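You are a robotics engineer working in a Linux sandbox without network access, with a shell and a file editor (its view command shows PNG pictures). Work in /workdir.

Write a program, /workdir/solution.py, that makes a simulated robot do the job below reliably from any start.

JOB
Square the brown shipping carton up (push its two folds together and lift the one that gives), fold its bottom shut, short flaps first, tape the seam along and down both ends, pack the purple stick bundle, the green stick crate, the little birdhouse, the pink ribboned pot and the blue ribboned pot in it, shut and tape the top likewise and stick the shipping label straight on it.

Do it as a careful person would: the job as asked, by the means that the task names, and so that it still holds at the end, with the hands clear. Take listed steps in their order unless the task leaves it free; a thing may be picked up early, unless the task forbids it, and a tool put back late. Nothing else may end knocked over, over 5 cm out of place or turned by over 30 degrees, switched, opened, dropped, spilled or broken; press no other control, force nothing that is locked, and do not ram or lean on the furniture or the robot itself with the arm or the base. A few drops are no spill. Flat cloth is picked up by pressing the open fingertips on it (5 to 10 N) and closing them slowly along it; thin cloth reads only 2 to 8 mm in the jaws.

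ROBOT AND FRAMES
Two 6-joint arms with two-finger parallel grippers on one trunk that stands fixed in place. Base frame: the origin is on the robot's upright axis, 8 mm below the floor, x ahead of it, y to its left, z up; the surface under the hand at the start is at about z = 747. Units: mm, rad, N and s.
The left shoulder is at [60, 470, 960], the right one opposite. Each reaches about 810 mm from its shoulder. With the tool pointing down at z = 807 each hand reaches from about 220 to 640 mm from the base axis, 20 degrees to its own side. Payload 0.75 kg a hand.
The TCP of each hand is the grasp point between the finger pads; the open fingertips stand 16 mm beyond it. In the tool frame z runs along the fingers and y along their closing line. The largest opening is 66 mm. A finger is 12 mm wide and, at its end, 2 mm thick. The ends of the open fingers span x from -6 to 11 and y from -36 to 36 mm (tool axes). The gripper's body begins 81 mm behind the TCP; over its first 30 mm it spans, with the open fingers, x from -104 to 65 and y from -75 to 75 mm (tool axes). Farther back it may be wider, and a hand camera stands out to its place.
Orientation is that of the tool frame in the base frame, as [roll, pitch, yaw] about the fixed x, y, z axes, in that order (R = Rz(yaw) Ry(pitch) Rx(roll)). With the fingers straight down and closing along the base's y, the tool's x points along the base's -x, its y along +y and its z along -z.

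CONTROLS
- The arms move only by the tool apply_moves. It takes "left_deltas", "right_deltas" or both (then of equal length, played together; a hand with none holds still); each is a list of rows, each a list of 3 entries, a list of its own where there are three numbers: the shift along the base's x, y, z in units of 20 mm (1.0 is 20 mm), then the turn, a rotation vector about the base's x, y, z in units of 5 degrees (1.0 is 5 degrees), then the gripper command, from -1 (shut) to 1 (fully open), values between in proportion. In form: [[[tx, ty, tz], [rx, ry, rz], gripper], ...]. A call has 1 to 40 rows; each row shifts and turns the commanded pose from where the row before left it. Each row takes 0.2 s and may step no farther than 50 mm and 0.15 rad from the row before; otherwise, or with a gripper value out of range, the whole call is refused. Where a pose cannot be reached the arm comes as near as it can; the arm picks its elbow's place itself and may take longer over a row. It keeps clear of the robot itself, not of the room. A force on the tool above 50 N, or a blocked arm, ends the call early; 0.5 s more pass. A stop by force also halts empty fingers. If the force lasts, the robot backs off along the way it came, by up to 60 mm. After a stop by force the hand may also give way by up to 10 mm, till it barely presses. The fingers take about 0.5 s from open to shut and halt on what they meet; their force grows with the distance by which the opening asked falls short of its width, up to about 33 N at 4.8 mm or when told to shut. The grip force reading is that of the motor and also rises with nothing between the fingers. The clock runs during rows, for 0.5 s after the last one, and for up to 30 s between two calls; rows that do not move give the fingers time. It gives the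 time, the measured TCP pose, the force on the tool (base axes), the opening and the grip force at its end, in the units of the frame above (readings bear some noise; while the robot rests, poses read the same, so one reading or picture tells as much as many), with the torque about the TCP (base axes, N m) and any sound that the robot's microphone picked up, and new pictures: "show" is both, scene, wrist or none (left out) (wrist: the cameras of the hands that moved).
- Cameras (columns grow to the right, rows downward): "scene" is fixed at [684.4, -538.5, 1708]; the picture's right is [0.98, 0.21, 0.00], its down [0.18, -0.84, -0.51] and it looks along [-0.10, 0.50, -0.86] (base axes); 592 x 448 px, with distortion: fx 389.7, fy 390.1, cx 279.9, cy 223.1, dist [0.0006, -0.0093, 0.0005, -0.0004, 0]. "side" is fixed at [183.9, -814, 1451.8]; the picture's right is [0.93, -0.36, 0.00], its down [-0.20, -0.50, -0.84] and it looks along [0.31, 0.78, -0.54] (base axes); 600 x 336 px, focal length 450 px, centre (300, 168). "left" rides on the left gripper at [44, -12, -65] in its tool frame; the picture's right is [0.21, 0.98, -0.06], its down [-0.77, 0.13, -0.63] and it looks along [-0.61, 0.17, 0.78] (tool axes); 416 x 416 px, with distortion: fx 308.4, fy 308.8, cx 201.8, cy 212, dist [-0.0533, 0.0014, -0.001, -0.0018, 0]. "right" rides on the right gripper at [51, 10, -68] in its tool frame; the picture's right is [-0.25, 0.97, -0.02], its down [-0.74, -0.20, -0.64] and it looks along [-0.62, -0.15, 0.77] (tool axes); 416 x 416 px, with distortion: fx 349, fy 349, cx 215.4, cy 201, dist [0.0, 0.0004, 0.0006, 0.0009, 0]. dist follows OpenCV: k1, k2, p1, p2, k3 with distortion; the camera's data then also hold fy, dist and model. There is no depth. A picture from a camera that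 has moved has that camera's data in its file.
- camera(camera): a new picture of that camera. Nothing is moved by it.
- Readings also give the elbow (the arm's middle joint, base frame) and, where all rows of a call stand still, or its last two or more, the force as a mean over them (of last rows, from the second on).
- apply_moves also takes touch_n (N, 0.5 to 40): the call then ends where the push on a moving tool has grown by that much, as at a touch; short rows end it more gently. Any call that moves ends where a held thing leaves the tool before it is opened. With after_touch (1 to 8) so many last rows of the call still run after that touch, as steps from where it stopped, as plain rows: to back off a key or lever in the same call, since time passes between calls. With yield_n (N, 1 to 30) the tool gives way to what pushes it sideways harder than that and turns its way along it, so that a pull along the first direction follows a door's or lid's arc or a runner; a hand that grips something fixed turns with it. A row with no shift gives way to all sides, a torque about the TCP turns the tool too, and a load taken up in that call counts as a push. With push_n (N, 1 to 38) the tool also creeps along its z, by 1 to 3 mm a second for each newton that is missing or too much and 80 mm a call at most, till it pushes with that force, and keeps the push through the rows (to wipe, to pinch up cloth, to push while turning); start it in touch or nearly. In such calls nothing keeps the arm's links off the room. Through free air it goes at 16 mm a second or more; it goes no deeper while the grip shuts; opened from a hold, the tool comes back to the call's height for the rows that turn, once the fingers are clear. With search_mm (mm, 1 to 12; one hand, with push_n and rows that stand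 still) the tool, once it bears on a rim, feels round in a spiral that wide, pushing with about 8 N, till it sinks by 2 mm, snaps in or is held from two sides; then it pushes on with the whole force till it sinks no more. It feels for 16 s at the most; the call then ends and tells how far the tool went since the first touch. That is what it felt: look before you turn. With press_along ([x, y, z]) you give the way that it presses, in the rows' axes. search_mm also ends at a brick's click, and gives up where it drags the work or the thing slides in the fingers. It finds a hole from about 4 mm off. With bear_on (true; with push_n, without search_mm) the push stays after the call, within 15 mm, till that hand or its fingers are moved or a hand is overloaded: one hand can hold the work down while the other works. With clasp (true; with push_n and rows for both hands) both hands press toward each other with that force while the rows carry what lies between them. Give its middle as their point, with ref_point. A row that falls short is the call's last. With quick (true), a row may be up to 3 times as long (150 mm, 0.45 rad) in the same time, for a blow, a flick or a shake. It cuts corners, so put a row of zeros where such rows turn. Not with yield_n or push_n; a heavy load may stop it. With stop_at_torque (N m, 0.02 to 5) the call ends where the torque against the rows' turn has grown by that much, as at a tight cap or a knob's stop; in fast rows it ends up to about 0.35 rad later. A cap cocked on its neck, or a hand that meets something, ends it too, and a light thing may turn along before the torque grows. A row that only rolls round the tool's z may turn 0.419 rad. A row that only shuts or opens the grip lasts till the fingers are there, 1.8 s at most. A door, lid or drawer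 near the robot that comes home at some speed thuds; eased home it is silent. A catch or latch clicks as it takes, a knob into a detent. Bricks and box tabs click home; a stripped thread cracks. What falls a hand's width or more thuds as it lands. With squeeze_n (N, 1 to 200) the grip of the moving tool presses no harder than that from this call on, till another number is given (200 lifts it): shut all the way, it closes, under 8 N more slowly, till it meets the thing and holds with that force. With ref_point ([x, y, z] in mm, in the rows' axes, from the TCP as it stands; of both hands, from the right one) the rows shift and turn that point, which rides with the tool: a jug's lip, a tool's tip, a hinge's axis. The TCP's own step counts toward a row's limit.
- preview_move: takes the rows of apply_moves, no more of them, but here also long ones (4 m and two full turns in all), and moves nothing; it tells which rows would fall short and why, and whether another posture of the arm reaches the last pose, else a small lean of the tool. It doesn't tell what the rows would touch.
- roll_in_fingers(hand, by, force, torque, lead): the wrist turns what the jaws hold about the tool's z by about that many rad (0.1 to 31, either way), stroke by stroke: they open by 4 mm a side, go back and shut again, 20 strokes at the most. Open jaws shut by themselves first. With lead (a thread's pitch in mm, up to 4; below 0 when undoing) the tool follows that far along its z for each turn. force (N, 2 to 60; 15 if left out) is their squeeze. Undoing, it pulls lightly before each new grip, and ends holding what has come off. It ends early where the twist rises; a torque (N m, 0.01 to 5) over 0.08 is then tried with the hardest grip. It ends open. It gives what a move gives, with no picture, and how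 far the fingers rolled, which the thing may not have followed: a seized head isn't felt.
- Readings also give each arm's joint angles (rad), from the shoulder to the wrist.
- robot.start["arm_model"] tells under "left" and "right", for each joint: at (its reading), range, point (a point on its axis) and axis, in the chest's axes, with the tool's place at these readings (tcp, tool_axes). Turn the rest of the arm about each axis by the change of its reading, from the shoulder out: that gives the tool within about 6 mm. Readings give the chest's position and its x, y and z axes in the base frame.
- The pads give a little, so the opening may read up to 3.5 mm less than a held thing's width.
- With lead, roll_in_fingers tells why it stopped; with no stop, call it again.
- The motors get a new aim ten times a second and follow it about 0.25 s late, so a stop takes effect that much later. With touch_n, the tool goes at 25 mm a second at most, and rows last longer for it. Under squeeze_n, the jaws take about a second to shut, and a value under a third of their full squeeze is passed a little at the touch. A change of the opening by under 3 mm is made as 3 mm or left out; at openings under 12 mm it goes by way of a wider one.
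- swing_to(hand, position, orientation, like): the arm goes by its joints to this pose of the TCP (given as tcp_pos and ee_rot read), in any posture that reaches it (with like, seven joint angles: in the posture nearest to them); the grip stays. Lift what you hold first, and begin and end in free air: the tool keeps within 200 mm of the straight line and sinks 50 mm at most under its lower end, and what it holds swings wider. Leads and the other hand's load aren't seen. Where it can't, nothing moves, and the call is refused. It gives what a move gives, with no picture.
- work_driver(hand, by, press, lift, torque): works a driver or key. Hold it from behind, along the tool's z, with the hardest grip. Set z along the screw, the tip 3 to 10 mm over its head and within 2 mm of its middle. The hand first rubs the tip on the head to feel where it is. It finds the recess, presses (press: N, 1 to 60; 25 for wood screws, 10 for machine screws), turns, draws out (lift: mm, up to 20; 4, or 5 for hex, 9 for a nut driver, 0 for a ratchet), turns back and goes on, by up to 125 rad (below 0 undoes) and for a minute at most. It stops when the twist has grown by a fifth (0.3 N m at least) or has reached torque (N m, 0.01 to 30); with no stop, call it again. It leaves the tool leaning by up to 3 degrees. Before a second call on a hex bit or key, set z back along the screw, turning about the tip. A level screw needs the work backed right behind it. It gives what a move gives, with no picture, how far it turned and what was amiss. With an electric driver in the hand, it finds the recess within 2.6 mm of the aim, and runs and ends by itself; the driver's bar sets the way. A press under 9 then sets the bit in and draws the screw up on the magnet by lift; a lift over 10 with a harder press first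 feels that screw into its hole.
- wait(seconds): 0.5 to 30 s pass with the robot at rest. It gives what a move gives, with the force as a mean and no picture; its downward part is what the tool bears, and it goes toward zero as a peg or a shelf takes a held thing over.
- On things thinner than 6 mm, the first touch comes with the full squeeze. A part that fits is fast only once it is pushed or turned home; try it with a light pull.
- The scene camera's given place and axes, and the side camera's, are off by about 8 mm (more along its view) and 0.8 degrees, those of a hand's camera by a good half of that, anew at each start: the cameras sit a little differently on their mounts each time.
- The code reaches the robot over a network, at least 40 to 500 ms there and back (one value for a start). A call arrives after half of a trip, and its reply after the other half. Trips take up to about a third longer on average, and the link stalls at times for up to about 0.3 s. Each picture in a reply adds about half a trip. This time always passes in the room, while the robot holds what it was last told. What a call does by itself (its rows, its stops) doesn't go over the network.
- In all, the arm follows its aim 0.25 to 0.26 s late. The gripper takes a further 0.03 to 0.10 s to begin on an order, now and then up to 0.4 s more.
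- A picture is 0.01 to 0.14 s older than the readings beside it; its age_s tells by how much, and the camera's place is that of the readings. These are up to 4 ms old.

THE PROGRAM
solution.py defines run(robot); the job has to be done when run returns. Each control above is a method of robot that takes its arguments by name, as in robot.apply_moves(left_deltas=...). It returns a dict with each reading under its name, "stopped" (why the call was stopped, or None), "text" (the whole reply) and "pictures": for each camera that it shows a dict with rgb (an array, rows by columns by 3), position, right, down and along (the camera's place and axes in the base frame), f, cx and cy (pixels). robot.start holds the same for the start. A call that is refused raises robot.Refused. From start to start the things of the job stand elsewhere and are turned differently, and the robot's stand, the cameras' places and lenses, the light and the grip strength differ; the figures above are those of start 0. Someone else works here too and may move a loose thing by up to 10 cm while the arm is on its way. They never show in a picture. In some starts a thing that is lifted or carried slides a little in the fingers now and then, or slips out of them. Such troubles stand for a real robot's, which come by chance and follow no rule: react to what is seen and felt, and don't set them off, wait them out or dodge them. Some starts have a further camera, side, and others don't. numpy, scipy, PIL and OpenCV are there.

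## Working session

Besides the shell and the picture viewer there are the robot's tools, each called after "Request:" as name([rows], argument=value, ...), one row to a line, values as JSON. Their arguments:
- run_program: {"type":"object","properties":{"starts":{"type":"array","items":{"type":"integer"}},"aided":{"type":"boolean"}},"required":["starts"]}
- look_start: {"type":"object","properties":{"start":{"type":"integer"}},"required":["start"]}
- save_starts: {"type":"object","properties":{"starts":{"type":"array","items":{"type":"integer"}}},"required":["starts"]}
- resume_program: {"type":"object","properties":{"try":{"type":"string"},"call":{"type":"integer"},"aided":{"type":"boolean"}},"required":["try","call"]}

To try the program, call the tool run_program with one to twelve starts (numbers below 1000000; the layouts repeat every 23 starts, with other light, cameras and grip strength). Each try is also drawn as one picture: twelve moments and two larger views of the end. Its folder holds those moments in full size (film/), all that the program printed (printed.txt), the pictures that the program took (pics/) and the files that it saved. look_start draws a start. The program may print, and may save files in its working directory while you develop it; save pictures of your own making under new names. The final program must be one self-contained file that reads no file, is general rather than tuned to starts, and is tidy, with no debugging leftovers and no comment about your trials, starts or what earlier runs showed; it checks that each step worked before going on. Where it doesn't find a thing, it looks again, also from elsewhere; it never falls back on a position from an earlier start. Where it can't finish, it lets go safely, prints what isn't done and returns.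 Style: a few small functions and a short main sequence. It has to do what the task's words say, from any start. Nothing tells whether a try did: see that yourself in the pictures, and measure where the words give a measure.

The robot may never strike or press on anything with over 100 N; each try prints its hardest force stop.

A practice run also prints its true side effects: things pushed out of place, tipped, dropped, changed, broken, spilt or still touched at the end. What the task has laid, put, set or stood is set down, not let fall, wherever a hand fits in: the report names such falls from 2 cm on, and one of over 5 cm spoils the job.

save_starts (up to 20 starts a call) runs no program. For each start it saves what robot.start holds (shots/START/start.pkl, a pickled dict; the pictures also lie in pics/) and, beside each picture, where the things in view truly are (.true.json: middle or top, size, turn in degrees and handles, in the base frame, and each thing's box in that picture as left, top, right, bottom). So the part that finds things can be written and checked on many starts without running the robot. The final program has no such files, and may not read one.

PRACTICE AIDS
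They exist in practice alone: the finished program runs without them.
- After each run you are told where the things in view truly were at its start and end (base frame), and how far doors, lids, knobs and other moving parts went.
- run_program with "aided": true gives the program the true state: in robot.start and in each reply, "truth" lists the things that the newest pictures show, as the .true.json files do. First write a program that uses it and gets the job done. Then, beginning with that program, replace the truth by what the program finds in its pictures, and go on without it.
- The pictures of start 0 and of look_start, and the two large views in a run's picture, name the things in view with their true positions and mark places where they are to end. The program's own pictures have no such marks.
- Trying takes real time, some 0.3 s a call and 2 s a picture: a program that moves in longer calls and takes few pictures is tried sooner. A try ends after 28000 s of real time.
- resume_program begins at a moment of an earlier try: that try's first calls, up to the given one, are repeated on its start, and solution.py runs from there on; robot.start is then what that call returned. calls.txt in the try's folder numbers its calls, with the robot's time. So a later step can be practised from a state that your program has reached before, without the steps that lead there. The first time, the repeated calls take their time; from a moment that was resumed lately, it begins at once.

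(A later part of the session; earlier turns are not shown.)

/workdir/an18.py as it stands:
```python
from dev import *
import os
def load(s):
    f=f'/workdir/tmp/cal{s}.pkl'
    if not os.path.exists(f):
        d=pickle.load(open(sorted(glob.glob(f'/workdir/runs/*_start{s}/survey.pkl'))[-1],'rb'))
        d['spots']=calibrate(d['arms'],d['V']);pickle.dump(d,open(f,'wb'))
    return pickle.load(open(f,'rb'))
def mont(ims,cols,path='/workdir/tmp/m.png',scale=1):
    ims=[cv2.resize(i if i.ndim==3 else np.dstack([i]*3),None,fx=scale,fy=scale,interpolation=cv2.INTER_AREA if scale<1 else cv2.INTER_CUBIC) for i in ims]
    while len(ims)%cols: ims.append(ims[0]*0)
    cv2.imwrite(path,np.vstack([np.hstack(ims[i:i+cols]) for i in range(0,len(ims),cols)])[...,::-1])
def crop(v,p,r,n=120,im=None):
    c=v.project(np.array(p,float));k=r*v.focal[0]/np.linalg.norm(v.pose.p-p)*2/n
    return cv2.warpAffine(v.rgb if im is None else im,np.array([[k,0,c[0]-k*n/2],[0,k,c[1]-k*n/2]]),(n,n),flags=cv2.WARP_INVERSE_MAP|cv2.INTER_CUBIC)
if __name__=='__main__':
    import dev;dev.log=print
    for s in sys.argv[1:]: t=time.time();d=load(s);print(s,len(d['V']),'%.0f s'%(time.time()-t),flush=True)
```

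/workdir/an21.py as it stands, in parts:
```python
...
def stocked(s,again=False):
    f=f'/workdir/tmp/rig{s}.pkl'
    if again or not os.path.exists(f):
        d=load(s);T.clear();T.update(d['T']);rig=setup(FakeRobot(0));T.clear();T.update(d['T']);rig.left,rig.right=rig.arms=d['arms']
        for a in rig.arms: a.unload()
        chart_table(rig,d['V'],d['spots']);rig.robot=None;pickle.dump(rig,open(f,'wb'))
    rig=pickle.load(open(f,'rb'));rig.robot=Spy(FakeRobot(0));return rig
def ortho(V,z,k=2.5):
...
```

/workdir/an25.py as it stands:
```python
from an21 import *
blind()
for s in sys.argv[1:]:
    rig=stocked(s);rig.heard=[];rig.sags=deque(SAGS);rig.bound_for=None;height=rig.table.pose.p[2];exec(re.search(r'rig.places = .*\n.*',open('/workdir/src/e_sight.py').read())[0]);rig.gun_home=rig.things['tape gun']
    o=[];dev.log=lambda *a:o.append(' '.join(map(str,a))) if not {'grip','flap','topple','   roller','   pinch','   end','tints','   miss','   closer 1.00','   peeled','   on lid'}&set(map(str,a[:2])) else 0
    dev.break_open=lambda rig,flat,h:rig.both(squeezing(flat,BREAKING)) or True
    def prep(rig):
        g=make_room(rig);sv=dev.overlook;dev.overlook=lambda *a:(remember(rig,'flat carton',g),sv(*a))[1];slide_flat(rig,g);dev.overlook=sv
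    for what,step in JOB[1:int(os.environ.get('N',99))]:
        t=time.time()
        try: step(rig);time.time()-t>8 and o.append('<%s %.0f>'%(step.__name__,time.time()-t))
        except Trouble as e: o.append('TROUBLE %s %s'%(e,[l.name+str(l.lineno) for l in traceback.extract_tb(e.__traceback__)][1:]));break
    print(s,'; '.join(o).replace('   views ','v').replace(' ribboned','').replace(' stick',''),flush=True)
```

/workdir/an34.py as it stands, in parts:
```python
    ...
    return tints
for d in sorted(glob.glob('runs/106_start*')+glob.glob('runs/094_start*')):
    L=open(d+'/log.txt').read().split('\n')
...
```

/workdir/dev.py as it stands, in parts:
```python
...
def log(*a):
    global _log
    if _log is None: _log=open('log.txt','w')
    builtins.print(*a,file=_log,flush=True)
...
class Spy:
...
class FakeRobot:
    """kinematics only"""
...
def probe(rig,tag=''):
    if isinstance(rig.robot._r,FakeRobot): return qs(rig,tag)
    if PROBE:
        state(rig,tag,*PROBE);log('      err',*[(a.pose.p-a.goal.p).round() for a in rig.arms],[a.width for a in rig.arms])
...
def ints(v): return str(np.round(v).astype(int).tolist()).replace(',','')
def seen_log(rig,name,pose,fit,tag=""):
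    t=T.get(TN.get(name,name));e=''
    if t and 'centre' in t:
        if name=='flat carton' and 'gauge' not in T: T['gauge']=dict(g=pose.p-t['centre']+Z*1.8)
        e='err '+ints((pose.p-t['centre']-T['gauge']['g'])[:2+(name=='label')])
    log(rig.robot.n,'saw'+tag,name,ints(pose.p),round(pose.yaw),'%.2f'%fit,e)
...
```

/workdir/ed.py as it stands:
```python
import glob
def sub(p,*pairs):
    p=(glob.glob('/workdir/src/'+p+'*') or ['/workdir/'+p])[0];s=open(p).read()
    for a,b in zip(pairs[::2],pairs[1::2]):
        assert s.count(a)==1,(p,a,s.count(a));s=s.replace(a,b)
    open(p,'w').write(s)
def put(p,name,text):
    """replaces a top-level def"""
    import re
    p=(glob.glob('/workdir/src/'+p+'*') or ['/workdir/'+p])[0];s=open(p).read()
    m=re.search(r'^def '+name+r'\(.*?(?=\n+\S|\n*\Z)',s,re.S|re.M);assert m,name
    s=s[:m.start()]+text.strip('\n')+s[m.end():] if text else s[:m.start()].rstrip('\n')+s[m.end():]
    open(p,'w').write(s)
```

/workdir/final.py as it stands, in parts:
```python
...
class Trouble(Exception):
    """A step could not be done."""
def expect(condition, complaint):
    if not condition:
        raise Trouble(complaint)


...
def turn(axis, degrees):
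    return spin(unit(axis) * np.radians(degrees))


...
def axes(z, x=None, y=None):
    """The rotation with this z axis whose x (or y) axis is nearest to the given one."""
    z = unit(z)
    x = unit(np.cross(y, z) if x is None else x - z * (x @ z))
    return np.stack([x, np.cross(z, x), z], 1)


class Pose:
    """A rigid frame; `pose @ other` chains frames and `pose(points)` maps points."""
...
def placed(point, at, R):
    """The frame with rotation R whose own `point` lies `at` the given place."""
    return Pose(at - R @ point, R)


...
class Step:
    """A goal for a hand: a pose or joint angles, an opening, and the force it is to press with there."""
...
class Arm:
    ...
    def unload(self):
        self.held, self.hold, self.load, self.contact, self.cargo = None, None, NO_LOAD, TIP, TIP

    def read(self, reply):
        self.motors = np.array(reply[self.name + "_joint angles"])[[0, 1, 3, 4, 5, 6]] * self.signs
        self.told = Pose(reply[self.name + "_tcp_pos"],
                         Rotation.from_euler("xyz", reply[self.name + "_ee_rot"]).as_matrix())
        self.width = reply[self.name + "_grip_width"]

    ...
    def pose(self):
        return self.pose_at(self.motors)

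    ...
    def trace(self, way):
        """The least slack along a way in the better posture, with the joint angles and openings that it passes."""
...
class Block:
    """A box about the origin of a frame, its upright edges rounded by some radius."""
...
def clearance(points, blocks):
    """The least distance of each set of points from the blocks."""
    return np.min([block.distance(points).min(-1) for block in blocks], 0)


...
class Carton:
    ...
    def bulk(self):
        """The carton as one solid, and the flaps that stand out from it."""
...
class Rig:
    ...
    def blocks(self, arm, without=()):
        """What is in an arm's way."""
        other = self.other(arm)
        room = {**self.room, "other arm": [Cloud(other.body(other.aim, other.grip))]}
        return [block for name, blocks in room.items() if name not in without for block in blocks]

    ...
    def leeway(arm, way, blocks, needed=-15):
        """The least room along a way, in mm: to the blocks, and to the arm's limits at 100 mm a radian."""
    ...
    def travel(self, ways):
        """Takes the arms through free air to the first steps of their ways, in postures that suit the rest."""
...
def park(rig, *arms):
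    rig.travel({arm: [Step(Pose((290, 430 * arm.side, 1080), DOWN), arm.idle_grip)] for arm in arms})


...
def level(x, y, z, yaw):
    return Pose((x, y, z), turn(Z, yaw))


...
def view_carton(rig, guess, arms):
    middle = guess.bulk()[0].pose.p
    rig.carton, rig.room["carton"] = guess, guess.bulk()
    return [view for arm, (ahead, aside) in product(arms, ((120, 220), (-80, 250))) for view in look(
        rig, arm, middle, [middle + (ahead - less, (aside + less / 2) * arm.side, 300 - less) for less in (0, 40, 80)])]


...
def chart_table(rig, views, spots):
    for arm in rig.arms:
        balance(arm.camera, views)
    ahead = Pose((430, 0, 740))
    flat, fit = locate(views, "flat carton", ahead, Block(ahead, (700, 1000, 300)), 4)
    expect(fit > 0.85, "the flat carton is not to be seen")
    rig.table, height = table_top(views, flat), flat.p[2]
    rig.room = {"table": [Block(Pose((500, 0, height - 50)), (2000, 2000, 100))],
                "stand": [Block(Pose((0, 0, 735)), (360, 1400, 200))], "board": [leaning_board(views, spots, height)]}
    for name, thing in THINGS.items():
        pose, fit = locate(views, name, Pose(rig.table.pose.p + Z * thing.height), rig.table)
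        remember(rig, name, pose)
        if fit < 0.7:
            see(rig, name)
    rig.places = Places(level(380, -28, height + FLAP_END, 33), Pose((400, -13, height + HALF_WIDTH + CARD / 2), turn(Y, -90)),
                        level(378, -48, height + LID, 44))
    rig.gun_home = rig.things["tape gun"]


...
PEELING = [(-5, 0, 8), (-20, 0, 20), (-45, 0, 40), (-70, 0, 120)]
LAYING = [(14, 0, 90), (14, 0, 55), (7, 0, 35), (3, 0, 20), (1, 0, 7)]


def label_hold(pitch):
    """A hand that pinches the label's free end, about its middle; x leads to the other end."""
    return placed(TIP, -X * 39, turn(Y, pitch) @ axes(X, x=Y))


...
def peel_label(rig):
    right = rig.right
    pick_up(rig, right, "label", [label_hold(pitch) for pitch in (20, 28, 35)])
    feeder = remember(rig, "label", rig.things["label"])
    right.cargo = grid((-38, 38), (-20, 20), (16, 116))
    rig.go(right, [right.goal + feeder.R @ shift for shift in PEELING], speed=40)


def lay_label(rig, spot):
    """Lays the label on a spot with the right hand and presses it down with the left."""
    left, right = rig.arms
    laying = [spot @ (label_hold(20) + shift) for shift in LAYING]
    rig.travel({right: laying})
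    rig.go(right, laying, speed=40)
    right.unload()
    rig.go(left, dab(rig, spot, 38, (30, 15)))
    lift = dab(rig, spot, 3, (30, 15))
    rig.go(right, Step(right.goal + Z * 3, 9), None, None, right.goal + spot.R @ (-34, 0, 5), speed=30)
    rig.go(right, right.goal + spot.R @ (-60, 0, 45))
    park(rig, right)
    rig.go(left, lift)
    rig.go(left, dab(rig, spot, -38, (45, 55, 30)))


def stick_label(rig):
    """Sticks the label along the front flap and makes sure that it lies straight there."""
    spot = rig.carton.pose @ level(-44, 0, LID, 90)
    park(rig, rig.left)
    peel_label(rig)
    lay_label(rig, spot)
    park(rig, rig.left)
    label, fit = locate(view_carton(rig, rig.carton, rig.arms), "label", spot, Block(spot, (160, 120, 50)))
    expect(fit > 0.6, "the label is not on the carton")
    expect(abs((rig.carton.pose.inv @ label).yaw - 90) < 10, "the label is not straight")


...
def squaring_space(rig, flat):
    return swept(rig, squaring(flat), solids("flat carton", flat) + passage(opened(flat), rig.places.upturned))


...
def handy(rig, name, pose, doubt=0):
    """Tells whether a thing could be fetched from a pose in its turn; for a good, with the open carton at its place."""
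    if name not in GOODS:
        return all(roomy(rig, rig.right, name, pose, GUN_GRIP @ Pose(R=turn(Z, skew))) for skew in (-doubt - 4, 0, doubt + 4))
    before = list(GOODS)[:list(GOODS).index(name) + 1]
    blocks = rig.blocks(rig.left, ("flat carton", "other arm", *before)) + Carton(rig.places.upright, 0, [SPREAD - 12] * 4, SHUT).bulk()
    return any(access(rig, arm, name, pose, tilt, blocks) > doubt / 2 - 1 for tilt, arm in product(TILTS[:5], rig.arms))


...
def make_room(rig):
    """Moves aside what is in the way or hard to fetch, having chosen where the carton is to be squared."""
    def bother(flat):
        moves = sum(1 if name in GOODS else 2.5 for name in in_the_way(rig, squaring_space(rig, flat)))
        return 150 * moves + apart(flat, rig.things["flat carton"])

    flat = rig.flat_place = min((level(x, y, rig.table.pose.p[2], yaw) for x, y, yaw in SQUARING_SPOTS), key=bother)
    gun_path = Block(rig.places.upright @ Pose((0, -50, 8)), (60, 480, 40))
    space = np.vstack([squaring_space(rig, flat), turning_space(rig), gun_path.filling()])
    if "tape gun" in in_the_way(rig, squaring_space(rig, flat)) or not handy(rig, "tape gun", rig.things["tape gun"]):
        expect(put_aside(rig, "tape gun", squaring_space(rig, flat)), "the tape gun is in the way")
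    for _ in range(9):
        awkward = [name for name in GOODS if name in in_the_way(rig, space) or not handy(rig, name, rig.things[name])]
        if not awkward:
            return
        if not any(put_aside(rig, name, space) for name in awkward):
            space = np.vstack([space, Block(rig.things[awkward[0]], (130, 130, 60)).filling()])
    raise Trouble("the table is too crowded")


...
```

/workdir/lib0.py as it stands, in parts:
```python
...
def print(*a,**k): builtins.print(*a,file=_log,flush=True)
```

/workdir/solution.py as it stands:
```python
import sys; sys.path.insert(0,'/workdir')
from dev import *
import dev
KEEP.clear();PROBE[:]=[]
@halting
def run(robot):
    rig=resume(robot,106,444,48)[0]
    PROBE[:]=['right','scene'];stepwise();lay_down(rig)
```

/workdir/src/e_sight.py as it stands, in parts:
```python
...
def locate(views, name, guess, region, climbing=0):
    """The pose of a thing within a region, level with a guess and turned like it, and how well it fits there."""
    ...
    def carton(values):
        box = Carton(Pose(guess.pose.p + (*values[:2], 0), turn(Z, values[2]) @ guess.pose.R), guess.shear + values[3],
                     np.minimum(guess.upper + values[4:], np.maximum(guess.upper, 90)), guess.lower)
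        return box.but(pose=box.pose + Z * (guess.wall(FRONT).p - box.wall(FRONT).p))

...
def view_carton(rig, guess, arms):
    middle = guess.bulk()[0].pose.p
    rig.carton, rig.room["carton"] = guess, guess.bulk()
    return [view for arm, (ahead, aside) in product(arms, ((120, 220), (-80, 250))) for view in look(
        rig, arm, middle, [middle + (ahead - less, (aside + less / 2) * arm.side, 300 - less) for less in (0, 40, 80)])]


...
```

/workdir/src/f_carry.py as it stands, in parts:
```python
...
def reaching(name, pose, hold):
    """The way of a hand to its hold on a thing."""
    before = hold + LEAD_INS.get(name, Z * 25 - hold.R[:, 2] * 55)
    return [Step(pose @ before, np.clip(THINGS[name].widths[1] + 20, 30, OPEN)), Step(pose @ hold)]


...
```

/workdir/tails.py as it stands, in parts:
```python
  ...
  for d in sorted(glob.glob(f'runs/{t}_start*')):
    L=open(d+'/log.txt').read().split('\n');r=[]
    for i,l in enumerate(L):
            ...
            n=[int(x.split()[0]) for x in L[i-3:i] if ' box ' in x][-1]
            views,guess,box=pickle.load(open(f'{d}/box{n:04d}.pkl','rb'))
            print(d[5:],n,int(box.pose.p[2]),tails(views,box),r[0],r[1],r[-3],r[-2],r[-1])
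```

```bash
cd /workdir && python3 - <<'E'
from ed import *
sub('e_','''    rig.room = {"table": [Block(Pose((500, 0, height - 50)), (2000, 2000, 100))],
                "stand": [Block(Pose((0, 0, 735)), (360, 1400, 200))], "board"''','''    turrets = [Block(Pose(arm.mount - Z * 50), (190, 190, 180), 95) for arm in rig.arms]
    rig.room = {"table": [Block(Pose((500, 0, height - 50)), (2000, 2000, 100))],
                "stand": [Block(Pose((0, 0, 735)), (360, 1400, 200)), *turrets], "board"''')
sub('l_','''    space = np.vstack([squaring_space(rig, flat), turning''','''    space = needed = np.vstack([squaring_space(rig, flat), turning''',
'''    raise Trouble("the table is too crowded")''','''    expect(all(clearance(needed, rig.room[name]) > -10 for name in GOODS), "the table is too crowded")''',
'> doubt / 2 - 1 for','> doubt * 0.8 - 3 for')
sub('an21.py',"rig.robot=Spy(FakeRobot(0));return rig","rig.robot=Spy(FakeRobot(0));rig.room['stand'][1:]=[Block(Pose(arm.mount - Z * 50), (190, 190, 180), 95) for arm in rig.arms];return rig")
E
cat > an35.py <<'E'
from an21 import *
def hold(pitch,heading,roll): return placed(TIP, -X * 39, turn(Z,heading)@turn(Y, pitch) @ axes(X, x=Y*roll))
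for s in range(23):
    rig=stocked(s);P=rig.things['label'];R=rig.right;B=rig.blocks(R,('label','other arm','flat carton',*GOODS))
    f=lambda *a:round(max(-99,rig.leeway(R,reaching('label',P,hold(*a)),B)))
    if f(20,0,1)<15: print(s,ints(P.p),round(P.yaw),{h:[f(p,h,r) for r in (1,-1) for p in (20,28,35)] for h in (0,20,-20,35,-35)})
for x,y,yaw in ((398,-44,53),(410,-54,59),(380,-48,44)):
  box=level(x,y,790,yaw)
  print(x,y,yaw,{(h,a):[round(100*R.trace([box@level(-44,a,LID,90)@(hold(20,h,r)+s) for s in LAYING+[(-34,0,12),(-34,0,55)]])[0]) for r in (1,-1)] for h in (0,20,-20,35,-35) for a in (0,30)})
E
python3 an35.py
```

```text
0 [658 -389 828] 11 {0: [5, 19, 30, 7, 22, 30], 20: [29, 29, 29, 29, 29, 29], -20: [-12, -3, 12, -12, -2, 12], 35: [29, 29, 28, 29, 29, 28], -35: [-18, -3, 12, -18, -3, 12]}
1 [638 -420 827] -4 {0: [-19, -4, 5, -19, -4, 5], 20: [1, 3, 5, 1, 4, 5], -20: [-19, -4, 5, -19, -4, 5], 35: [3, 4, 5, 3, 4, 5], -35: [-18, -3, 5, -18, -3, 5]}
2 [712 -204 810] -12 {0: [13, 13, 20, 14, 14, 21], 20: [15, 16, 29, 18, 18, 28], -20: [-10, -5, -5, -10, -5, -4], 35: [29, 30, 5, 30, 30, 5], -35: [-99, -99, -99, -99, -99, -99]}
3 [657 -301 828] 8 {0: [-20, -4, 11, -20, -4, 11], 20: [-17, -4, 11, -13, -4, 11], -20: [-20, -4, 11, -20, -4, 11], 35: [2, 6, 14, 2, 7, 14], -35: [-19, -4, 11, -19, -4, 11]}
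4 [638 -390 810] -5 {0: [-20, -4, 5, -20, -4, 5], 20: [-20, -4, 4, -19, -4, 4], -20: [-20, -4, 5, -20, -4, 5], 35: [1, 3, 4, 1, 3, 4], -35: [-9, -3, 5, -13, -4, 5]}
5 [676 -319 808] 2 {0: [-19, -4, 11, -19, -4, 11], 20: [-19, -4, 11, -19, -4, 11], -20: [-19, -4, 11, -19, -4, 11], 35: [-16, -3, 11, -16, -3, 11], -35: [-2, 0, 13, -6, -2, 13]}
7 [721 -283 806] 1 {0: [-19, -4, 11, -19, -4, 11], 20: [-19, -4, 11, -19, -4, 11], -20: [-18, -3, 11, -19, -4, 11], 35: [-15, -4, 11, -14, -4, 11], -35: [3, 4, 14, -1, 1, 13]}
8 [682 -392 819] 1 {0: [-20, -4, 5, -20, -4, 5], 20: [0, 1, 5, 1, 4, 5], -20: [-20, -4, 5, -20, -4, 5], 35: [1, 4, 5, 1, 4, 5], -35: [-20, -4, 6, -20, -4, 6]}
9 [710 -434 812] -8 {0: [-19, -3, 11, -19, -4, 11], 20: [-19, -4, 11, -19, -4, 11], -20: [6, 9, 16, 4, 5, 14], 35: [-18, -3, 11, -18, -4, 11], -35: [21, 25, 28, 21, 25, 29]}
10 [688 -328 822] -3 {0: [-20, -4, 11, -20, -4, 11], 20: [-20, -4, 11, -20, -4, 11], -20: [-14, -4, 11, -18, -4, 11], 35: [-19, -4, 11, -18, -4, 11], -35: [3, 11, 16, 3, 11, 16]}
11 [675 -254 815] 2 {0: [-18, -3, 12, -18, -3, 12], 20: [10, 10, 17, 13, 14, 20], -20: [-18, -4, 11, -18, -4, 11], 35: [29, 29, 29, 29, 29, 29], -35: [-18, -4, 11, -18, -4, 11]}
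12 [662 -420 812] 3 {0: [-18, -4, 5, -18, -4, 5], 20: [-18, -3, 5, -18, -3, 5], -20: [-18, -4, 5, -18, -4, 5], 35: [-2, -1, 6, 2, 3, 6], -35: [1, 4, 5, -1, 0, 5]}
14 [607 -389 809] -9 {0: [-19, -4, 4, -19, -4, 4], 20: [-17, -3, 4, -13, -3, 4], -20: [-19, -4, 4, -19, -4, 4], 35: [1, 3, 4, 1, 3, 4], -35: [-18, -3, 4, -18, -3, 4]}
15 [679 -222 821] 6 {0: [-20, -4, 10, -20, -4, 10], 20: [-18, -4, 9, -14, -4, 9], -20: [-20, -4, 11, -20, -4, 11], 35: [1, 7, 9, 1, 7, 9], -35: [-18, -3, 11, -18, -3, 11]}
16 [718 -366 818] 7 {0: [-17, -4, 11, -14, -4, 11], 20: [2, 10, 15, 2, 10, 15], -20: [-17, -4, 11, -15, -4, 11], 35: [6, 13, 18, 6, 13, 18], -35: [-6, 4, 14, -9, 0, 13]}
17 [660 -362 811] -30 {0: [-7, -3, 12, -11, -3, 11], 20: [-19, -4, 10, -19, -4, 10], -20: [17, 22, 23, 17, 22, 23], 35: [-19, -4, 9, -19, -4, 9], -35: [-3, 5, 10, -3, 5, 10]}
18 [584 -336 814] -19 {0: [3, 6, 13, 1, 2, 11], 20: [-19, -4, 11, -20, -4, 11], -20: [23, 27, 29, 23, 27, 29], 35: [-19, -4, 11, -19, -4, 11], -35: [27, 29, 29, 27, 29, 29]}
19 [672 -331 815] -9 {0: [-19, -4, 11, -19, -4, 11], 20: [-19, -4, 11, -19, -4, 11], -20: [4, 7, 15, 2, 3, 14], 35: [-18, -4, 11, -18, -4, 11], -35: [19, 23, 28, 19, 23, 28]}
20 [662 -257 825] 6 {0: [-18, -3, 12, -17, -3, 12], 20: [16, 21, 25, 16, 21, 28], -20: [-18, -4, 11, -18, -4, 11], 35: [29, 29, 29, 29, 29, 29], -35: [-18, -4, 11, -18, -4, 11]}
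21 [643 -461 819] -5 {0: [-18, -3, 12, -17, -3, 12], 20: [2, 13, 25, 2, 15, 28], -20: [-18, -3, 12, -18, -3, 12], 35: [25, 29, 29, 28, 29, 29], -35: [-18, -4, 11, -18, -3, 11]}
398 -44 53 {(0, 0): [4, -8], (0, 30): [11, -1], (20, 0): [-33, -33], (20, 30): [-33, -33], (-20, 0): [29, 21], (-20, 30): [29, 26], (35, 0): [-35, -35], (35, 30): [-33, -33], (-35, 0): [29, 29], (-35, 30): [29, 29]}
410 -54 59 {(0, 0): [-33, -33], (0, 30): [-7, -16], (20, 0): [-33, -33], (20, 30): [-33, -33], (-20, 0): [16, 5], (-20, 30): [23, 13], (35, 0): [-43, -43], (35, 30): [-40, -40], (-35, 0): [29, 29], (-35, 30): [29, 29]}
380 -48 44 {(0, 0): [27, 14], (0, 30): [29, 18], (20, 0): [4, -7], (20, 30): [8, -6], (-20, 0): [29, 29], (-20, 30): [29, 29], (35, 0): [-33, -33], (35, 30): [-33, -33], (-35, 0): [28, 28], (-35, 30): [28, 28]}
```

```bash
cd /workdir && python3 - <<'E'
from ed import *
sub('k_','''(3, 0, 20), (1, 0, 7)]
''','''(3, 0, 20), (1, 0, 7)]
LEAVING = [(-28, 0, 12), (-28, 0, 60)]
''','for pitch in (20, 28, 35)]','for pitch in (20, 28, 35, 42)]')
put('k_','lay_label','''def laying(spot):
    return [[spot @ (label_hold(20) + shift) for shift in shifts] for shifts in (LAYING, LEAVING)]


def lay_label(rig):
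    """Lays the label along the front flap with the right hand and presses it down with the left; returns its pose."""
    left, right = rig.arms
    spot = max((on_front_flap(rig, along) for along in (0, 20, 35, 50)), key=lambda spot: min(right.trace(laying(spot))[0], 0.1))
    lay, leave = laying(spot)
    park(rig, left)
    peel_label(rig)
    rig.travel({right: [lay, leave]})
    rig.go(right, lay, speed=40);probe(rig,'laid')
    right.unload()
    rig.go(left, dab(rig, spot, 38, (30, 15)))
    lift = dab(rig, spot, 3, (30, 15))
    rig.go(right, Step(right.goal + Z * 3, 9), None, None, leave, speed=30)
    park(rig, right)
    rig.go(left, lift)
    return spot


def label_on_lid(rig):
    """The pose in which the label is seen on the front flap, or None."""
    flap = on_front_flap(rig, 0)
    label, fit = locate(view_carton(rig, rig.carton, rig.arms), "label", flap, Block(flap, (240, 120, 50)));seen_log(rig,'label',label,fit);log('   on lid',ints((flap.inv@label).p),(flap.inv@label).yaw)
    park(rig, *rig.arms)
    return label if fit > 0.6 else None
''')
put('k_','stick_label','''def stick_label(rig):
    """Sticks the label on, unless it is there, presses its free end down and makes sure that it lies straight."""
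    rig.go(rig.left, dab(rig, label_on_lid(rig) or lay_label(rig), -38, (45, 55, 30)))
    label = label_on_lid(rig)
    expect(label, "the label is not on the carton")
    expect(abs((on_front_flap(rig, 0).inv @ label).yaw) < 10, "the label is not straight")
''')
sub('k_','def label_hold(','''def on_front_flap(rig, along):
    return rig.carton.pose @ level(-44, along, LID, 90)


def label_hold(''')
E
sed -n '/^def fit_thing/,/^def fit_carton/p' src/e_sight.py | cut -c1-200; cat > an35.py <<'E'
from dev import *
for d in sorted(glob.glob('runs/106_start*')):
    L=open(d+'/log.txt').read().split('\n')
    for i,l in enumerate(L):
        if l.startswith('tints'):
            n=[int(x.split()[0]) for x in L[i-3:i] if ' box ' in x][-1]
            views,guess,box=pickle.load(open(f'{d}/box{n:04d}.pkl','rb'));flap=box.pose@level(-44,0,LID,90)
            if box.pose.p[2]<830:
                try: print(d[-2:],n,'%.2f'%locate(views,'label',flap,Block(flap,(240,120,50)))[1],end='; ')
                except Exception as e: print(d[-2:],n,repr(e))
E
python3 an35.py
```

```text
def fit_thing(views, name, starts, climbing=0):
    """The pose of a thing near one of these that suits the views best, how well it fits and how plainly they show it."""
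    def score(values):
        return support(seen, colour, [level(*values)(part) for part in parts])

    colour, parts, symmetry = THINGS[name][:3]
    middle = np.mean(parts[0], 0)
    seen = showing(views, starts[0](middle))
    rough = max((climb(score, (*start.p, start.yaw), (8, 8, 0, 12), [2]) for start in starts), key=score)
    *place, yaw = climb(score, rough, (4, 4, climbing, 3))
    pose = level(*place, yaw - symmetry * np.round((yaw - starts[0].yaw) / symmetry))
    shown = sum(np.abs(view.sample(evidence(view, colour), pose([(parts[0] + middle) / 2]))).mean() for view in seen)
    return pose, likeness(seen, colour, [pose(part) for part in parts]), min(shown, 1)


def locate(views, name, guess, region, climbing=0):
    """The pose of a thing within a region, level with a guess and turned like it, and how well it fits there."""
    colour, parts, symmetry = THINGS[name][:3]
    middle = np.mean(parts[0], 0)
    spots, votes = chart(views, colour, guess(middle)[2])
    blur = np.ptp(np.vstack(parts)[:, :2], axis=0).min() / 15
    heat = ndimage.gaussian_filter(votes.clip(0), blur) - ndimage.gaussian_filter(votes.clip(0), 2 * blur)
    heat *= region.distance(spots) < 0
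    peaks = (heat == ndimage.maximum_filter(heat, 7)) & (heat > max(0.5 * heat.max(), 0.05))
    groups = [[placed(middle, spot, turn(Z, yaw)) for yaw in guess.yaw + np.arange(0, symmetry, 36)]
              for spot in spots[peaks][np.argsort(-heat[peaks])[:4]]]
    found = [fit_thing(views, name, starts, climbing) for starts in [[guess]] + groups if views]
    return max((one for one in found if region.distance(one[0].p) < 0), key=lambda one: one[1] * one[2], default=(guess, 0))[:2]


def remember(rig, name, pose):
    rig.things[name], rig.room[name] = pose, solids(name, pose)
    return pose


def overlook(rig, arm, target, bearing=0):
    """A list with a view of a target from above, from the arm's side or so many degrees round from there."""
    toward = turn(Z, -arm.side * bearing) @ unit((arm.mount - target) * (X + Y))
    return look(rig, arm, target, [target + toward * out + Z * up for out, up in ((110, 330), (190, 280), (260, 230))])


def see(rig, name, views=()):
    """Finds a thing anew and notes its place; unless these views show it where it was, further ones are taken."""
    last, views = rig.things[name], list(views)
    if views:
        pose, fit, _ = fit_thing(views, name, [last], 2 * (name == "label"));seen_log(rig,name,pose,fit)
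        if fit > 0.62 and apart(pose, last) < 15:
            return remember(rig, name, pose)
    arm = min(rig.arms, key=lambda arm: (bool(arm.held) or arm.force.any(), np.linalg.norm(arm.mount - last.p)))
    for bearing in (0, 50, -50):
        views += overlook(rig, arm, last.p, bearing)
        pose, fit = locate(views, name, last, Block(last, (400, 400, 400), 200));seen_log(rig,name,pose,fit,'+')
        if fit > 0.62:
            return remember(rig, name, pose)
    raise Trouble(f"the {name} is not to be seen")


def strays(rig, views):
    """The goods whose colour these views show where there should be none of them."""
    def astray(view, colour):
        known = silhouette(view, [block.outline(-1, 1) for item in rig.things.items() for block in solids(*item)])
        return (evidence(view, colour)[cv2.dilate(known, np.ones((31, 31))) == 0] > 0.9).sum() > 400

    return [name for name in GOODS if name not in rig.packed and any(astray(view, THINGS[name].colour) for view in views)]


def fit_carton(views, guess, loose):
46 1068 0.00; 46 1184 0.00; 46 1409 0.00; 47 1048 0.00; 49 1073 0.02; 49 1177 0.02; 49 1282 0.00; 49 1442 0.00; 51 1116 0.00; 53 957 0.07; 54 1122 0.00; 54 1243 0.10; 54 1364 0.00; 54 1540 0.00; 56 1179 0.00; 57 950 0.00; 
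```

```bash
cd /workdir && python3 - <<'E'
from ed import *
sub('e_','''    middle = guess.bulk()[0].pose.p
    rig.carton, rig.room["carton"] = guess, guess.bulk()
''','''    middle = guess.bulk()[0].pose.p
    drops = (40, 0, 80) if min(*guess.upper, *guess.lower) > 75 else (0, 40, 80)
    rig.carton, rig.room["carton"] = guess, guess.bulk()
''','''[middle + (ahead - less, (aside + less / 2) * arm.side, 300 - less) for less in (0, 40, 80)])]''',
'''[middle + (ahead - drop, (aside + drop / 2) * arm.side, 300 - drop) for drop in drops])]''')
sub('an25.py',"    def prep(rig):","    LL=iter([None,dev.Pose(R=turn(Z,134))]);dev.label_on_lid=lambda rig:next(LL)\n    def prep(rig):")
E
cat both.sh; time sh both.sh an25.py "0 1 2 3 4 5 6 7 8 9 10 11" "12 13 14 15 16 17 18 19 20 21 22" >/dev/null; cat tmp/o1 tmp/o2 | sed 's/\(stowage [0-9.]*\)[^;]*/\1/; s/flat to [^;]*;//; s/ left \[[^;]*//g; s/ right \[[^;]*//g; s/aside //g' | cut -c1-250
```

```text
export OMP_NUM_THREADS=1; (python3 $1 ${2:-0 1 2 3 4 5} > tmp/o1 2>&1 &  python3 $1 ${3:-6 7 8 9 10 11} > tmp/o2 2>&1; wait); cat tmp/o1 tmp/o2
0  back [17 -56] -21; stowage 6.0; <pack 20>; back [0 0] 0
1  tape gun; back [-17 -36] 10; stowage 5.5; <pack 20>; back [-9 26] -10
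2  tape gun; <make_room 9>; back [109 -17] -21; stowage 6.0; <pack 19>; back [68 -36] -34
3  purple bundle; little birdhouse; back [36 -56] 0; stowage 4.5; <pack 15>; back [0 0] 0
4  tape gun; purple bundle; little birdhouse; back [9 -9] -21; stowage 7.5; <pack 15>; back [0 26] -10
5  purple bundle; pink pot; back [9 -56] 0; stowage 5.5; <pack 18>; back [0 0] 0
6  tape gun; purple bundle; green crate; little birdhouse; blue pot; <make_room 10>; back [0 0] -10; stowage 5.0; <pack 14>; back [0 0] -10
7  purple bundle; back [36 -46] 0; stowage 5.5; <pack 18>; back [0 0] 0
8  pink pot; green crate; blue pot; <make_room 10>; back [0 -9] 0; stowage 5.5; <pack 17>; back [0 0] 0
9  purple bundle; green crate; pink pot; <make_room 14>; back [0 0] 0; stowage 6.0; <pack 16>; back [0 0] 0
10  back [0 -36] 0; stowage 5.0; <pack 16>; back [0 0] 0
11  tape gun; back [109 46] 10; stowage 7.0; <pack 17>; back [17 -17] 0
12  purple bundle; green crate; back [0 0] 0; stowage 4.5; <pack 17>; back [0 0] 0
13  back [56 -80] -10; stowage 5.5; <pack 19>; back [0 0] 0
14  blue pot; back [0 -46] -21; stowage 5.5; <pack 17>; back [0 0] -10
15  tape gun; back [94 26] 65; stowage 5.5; <pack 17>; back [0 -9] 0
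16  tape gun; blue pot; back [26 -26] -21; stowage 5.5; <pack 16>; back [0 -26] 10
17  tape gun; pink pot; back [26 -46] -21; stowage 7.5; <pack 15>; back [0 0] -10
18  back [9 -46] 0; stowage 6.0; <pack 17>; back [0 0] 0
19  little birdhouse; back [26 -36] -10; stowage 6.5; <pack 17>; back [0 0] 0
20  tape gun; back [126 26] 21; stowage 5.5; <pack 17>; back [17 -26] 10
21  purple bundle; green crate; back [0 -17] 0; stowage 5.5; <pack 17>; back [0 0] 0
22  tape gun; pink pot; back [36 -46] -21; stowage 5.5; <pack 15>; back [0 17] -10
real	5m37.598s
user	10m4.582s
sys	0m9.430s
```

```bash
cd /workdir && cp whole.py solution.py && cat whole.py && wc -l src/*.py && ls
```

```text
import sys; sys.path.insert(0,'/workdir')
from dev import *
KEEP.clear();HALT.clear();PROBE[:]=[]
@halting
def run(robot):
    job(setup(robot))
  297 src/a_arm.py
  114 src/b_shapes.py
  173 src/c_rig.py
  149 src/d_camera.py
  284 src/e_sight.py
  150 src/f_carry.py
  174 src/g_square.py
  143 src/h_fold.py
   97 src/i_tape.py
   89 src/j_pack.py
   71 src/k_label.py
  123 src/l_clear.py
   74 src/m_main.py
 1938 total
__pycache__
an1.py
an10.py
an11.py
an12.py
an13.py
an14.py
an15.py
an16.py
an17.py
an18.py
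an19.py
an2.py
an20.py
an21.py
an22.py
an23.py
an24.py
an25.py
an26.py
an27.py
an28.py
an29.py
an3.py
an30.py
an31.py
an32.py
an33.py
an34.py
an35.py
an36.py
an4.py
an5.py
an6.py
an7.py
an8.py
an9.py
both.sh
brief.py
build.py
c076_scene.pkl
c082_scene.pkl
c086_scene.pkl
c088_scene.pkl
c092_scene.pkl
c094_scene.pkl
c097_scene.pkl
c098_scene.pkl
c103_scene.pkl
c104_scene.pkl
cam.py
d.sh
dev.py
ed.py
ex1.py
final.py
hands.sh
jf.py
jq.py
last.sh
lib0.py
log.txt
mark103.pkl
mark104.pkl
mark76.pkl
mark82.pkl
mark86.pkl
mark88.pkl
mark92.pkl
mark94.pkl
mark97.pkl
mark98.pkl
mk.py
mont.py
pics
res.py
runs
shots
show.sh
solution.py
src
src_old6
src_old7
start0
tails.py
tmp
tp.py
whole.py
zoom.py
```

```bash
cd /workdir && cat src/m_main.py && cat build.py
```

```text
# ---------------------------------------------------------------- the job

def seal(rig):
    """Shuts and tapes the upper end of the carton; flaps that some tape holds shut are only taped anew."""
    if rig.carton.upper.min() > 75:
        step_aside(rig)
    else:
        fold_shut(rig)
    tape_seam(rig, rig.carton.bulk()[0].filling() if rig.packed else turning_space(rig))


def tidy_up(rig):
    """Takes the hands away; if the carton has kept the gun from its own place, that is seen to first."""
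    box = rig.carton
    if apart(rig.things["tape gun"], rig.gun_home) > 35:
        if clearance(box.bulk()[0].filling(), solids("tape gun", rig.gun_home)) < 20:
            rig.bound_for = box.but(pose=box.pose + Y * 110)
            way = drawing(rig, rig.left, Z * LID, box.pose, rig.bound_for.pose)
            reach_carton(rig, {rig.left: way})
            rig.go(rig.left, way, speed=50)
            see_carton(rig, rig.bound_for, rig.arms)
        pick_up(rig, rig.right, "tape gun", holds("tape gun", 0)[1:])
        hoist(rig, rig.right)
        set_down(rig, rig.right, rig.gun_home)
    park(rig, *rig.arms)


JOB = [("finding the things", take_stock), ("making room", make_room), ("squaring the carton", square_up),
       ("standing it up", stand_up), ("shutting and taping its bottom", seal), ("turning it over", turn_over),
       ("packing it", pack), ("shutting and taping its top", seal), ("sticking the label on", stick_label),
       ("putting the gun back", tidy_up)]


def let_go(rig, arms):
    """Puts back what these hands hold and takes them clear of everything."""
    for arm in arms:
        with suppress(Trouble):
            if arm.held not in rig.things:
                arm.unload()
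                rig.go(arm, Step(arm.aim, min(arm.width + 15, OPEN)), None)
            rig.go(arm, arm.goal @ Pose(-Z * 30) + Z * 70, speed=60)
    for arm in reversed(arms):
        with suppress(Trouble):
            if arm.held:
                set_down(rig, arm, rig.things[arm.held])
            park(rig, arm)


def persist(rig, step, arms, tries=4):
    """Does a step; after a mishap these hands get clear, find the carton anew and try again."""
    for attempt in range(1, tries + 1):
        try:
            expect(not any(arm.held for arm in arms), "a hand could not put its load down")
            if attempt > 1 and rig.carton:
                see_carton(rig, rig.carton, arms, (rig.carton.shear != 0, 1, 1, 1, 1), [rig.bound_for])
            return step(rig)
        except Trouble:
            trouble_log(rig)
            let_go(rig, arms)
            if attempt == tries:
                raise


def run(robot):
    rig = Rig(robot)
    for k, (_, step) in enumerate(JOB):
        try:
            persist(rig, step, rig.arms)
        except Trouble as trouble:
            print(f"Stopped, as {trouble}. Not done: {', '.join(what for what, _ in JOB[k:])}.")
            return
    print("The carton is packed, taped and labelled.")
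"""src/*.py -> final.py without the practice calls"""
import ast,glob,re
DEV={'log','probe','seen_log','carton_log','keep','gun_in_hand','stowed_log','trouble_log','dump','centred_log','settle_log'}
src=''.join(open(f).read().rstrip('\n')+'\n' for f in sorted(glob.glob('/workdir/src/*.py')))
lines=src.split('\n');cuts=[]
for n in ast.walk(ast.parse(src)):
    if isinstance(n,ast.Expr):
        v=n.value.values[-1] if isinstance(n.value,ast.BoolOp) else n.value
        if isinstance(v,ast.Call) and getattr(v.func,'id','') in DEV: assert n.lineno==n.end_lineno;cuts.append((n.lineno-1,n.col_offset,n.end_col_offset))
for k,a,b in sorted(cuts,reverse=True):
    l=lines[k];head,tail=l[:a],l[b:]
    l=head[:-1]+tail if head.endswith(';') else head+tail.lstrip(';')
    lines[k]=l if l.strip() else None
out='\n'.join(l for l in lines if l is not None);compile(out,'final','exec');open('/workdir/final.py','w').write(out)
assert not DEV&set(re.findall(r'(?<![\w.])(\w+)\(',out)),DEV&set(re.findall(r'(?<![\w.])(\w+)\(',out))
print(out.count('\n'),'lines; long:',sum(len(l)>130 for l in out.split('\n')),'semicolons:',[l for l in out.split('\n') if re.search(r';\S',l)])
```

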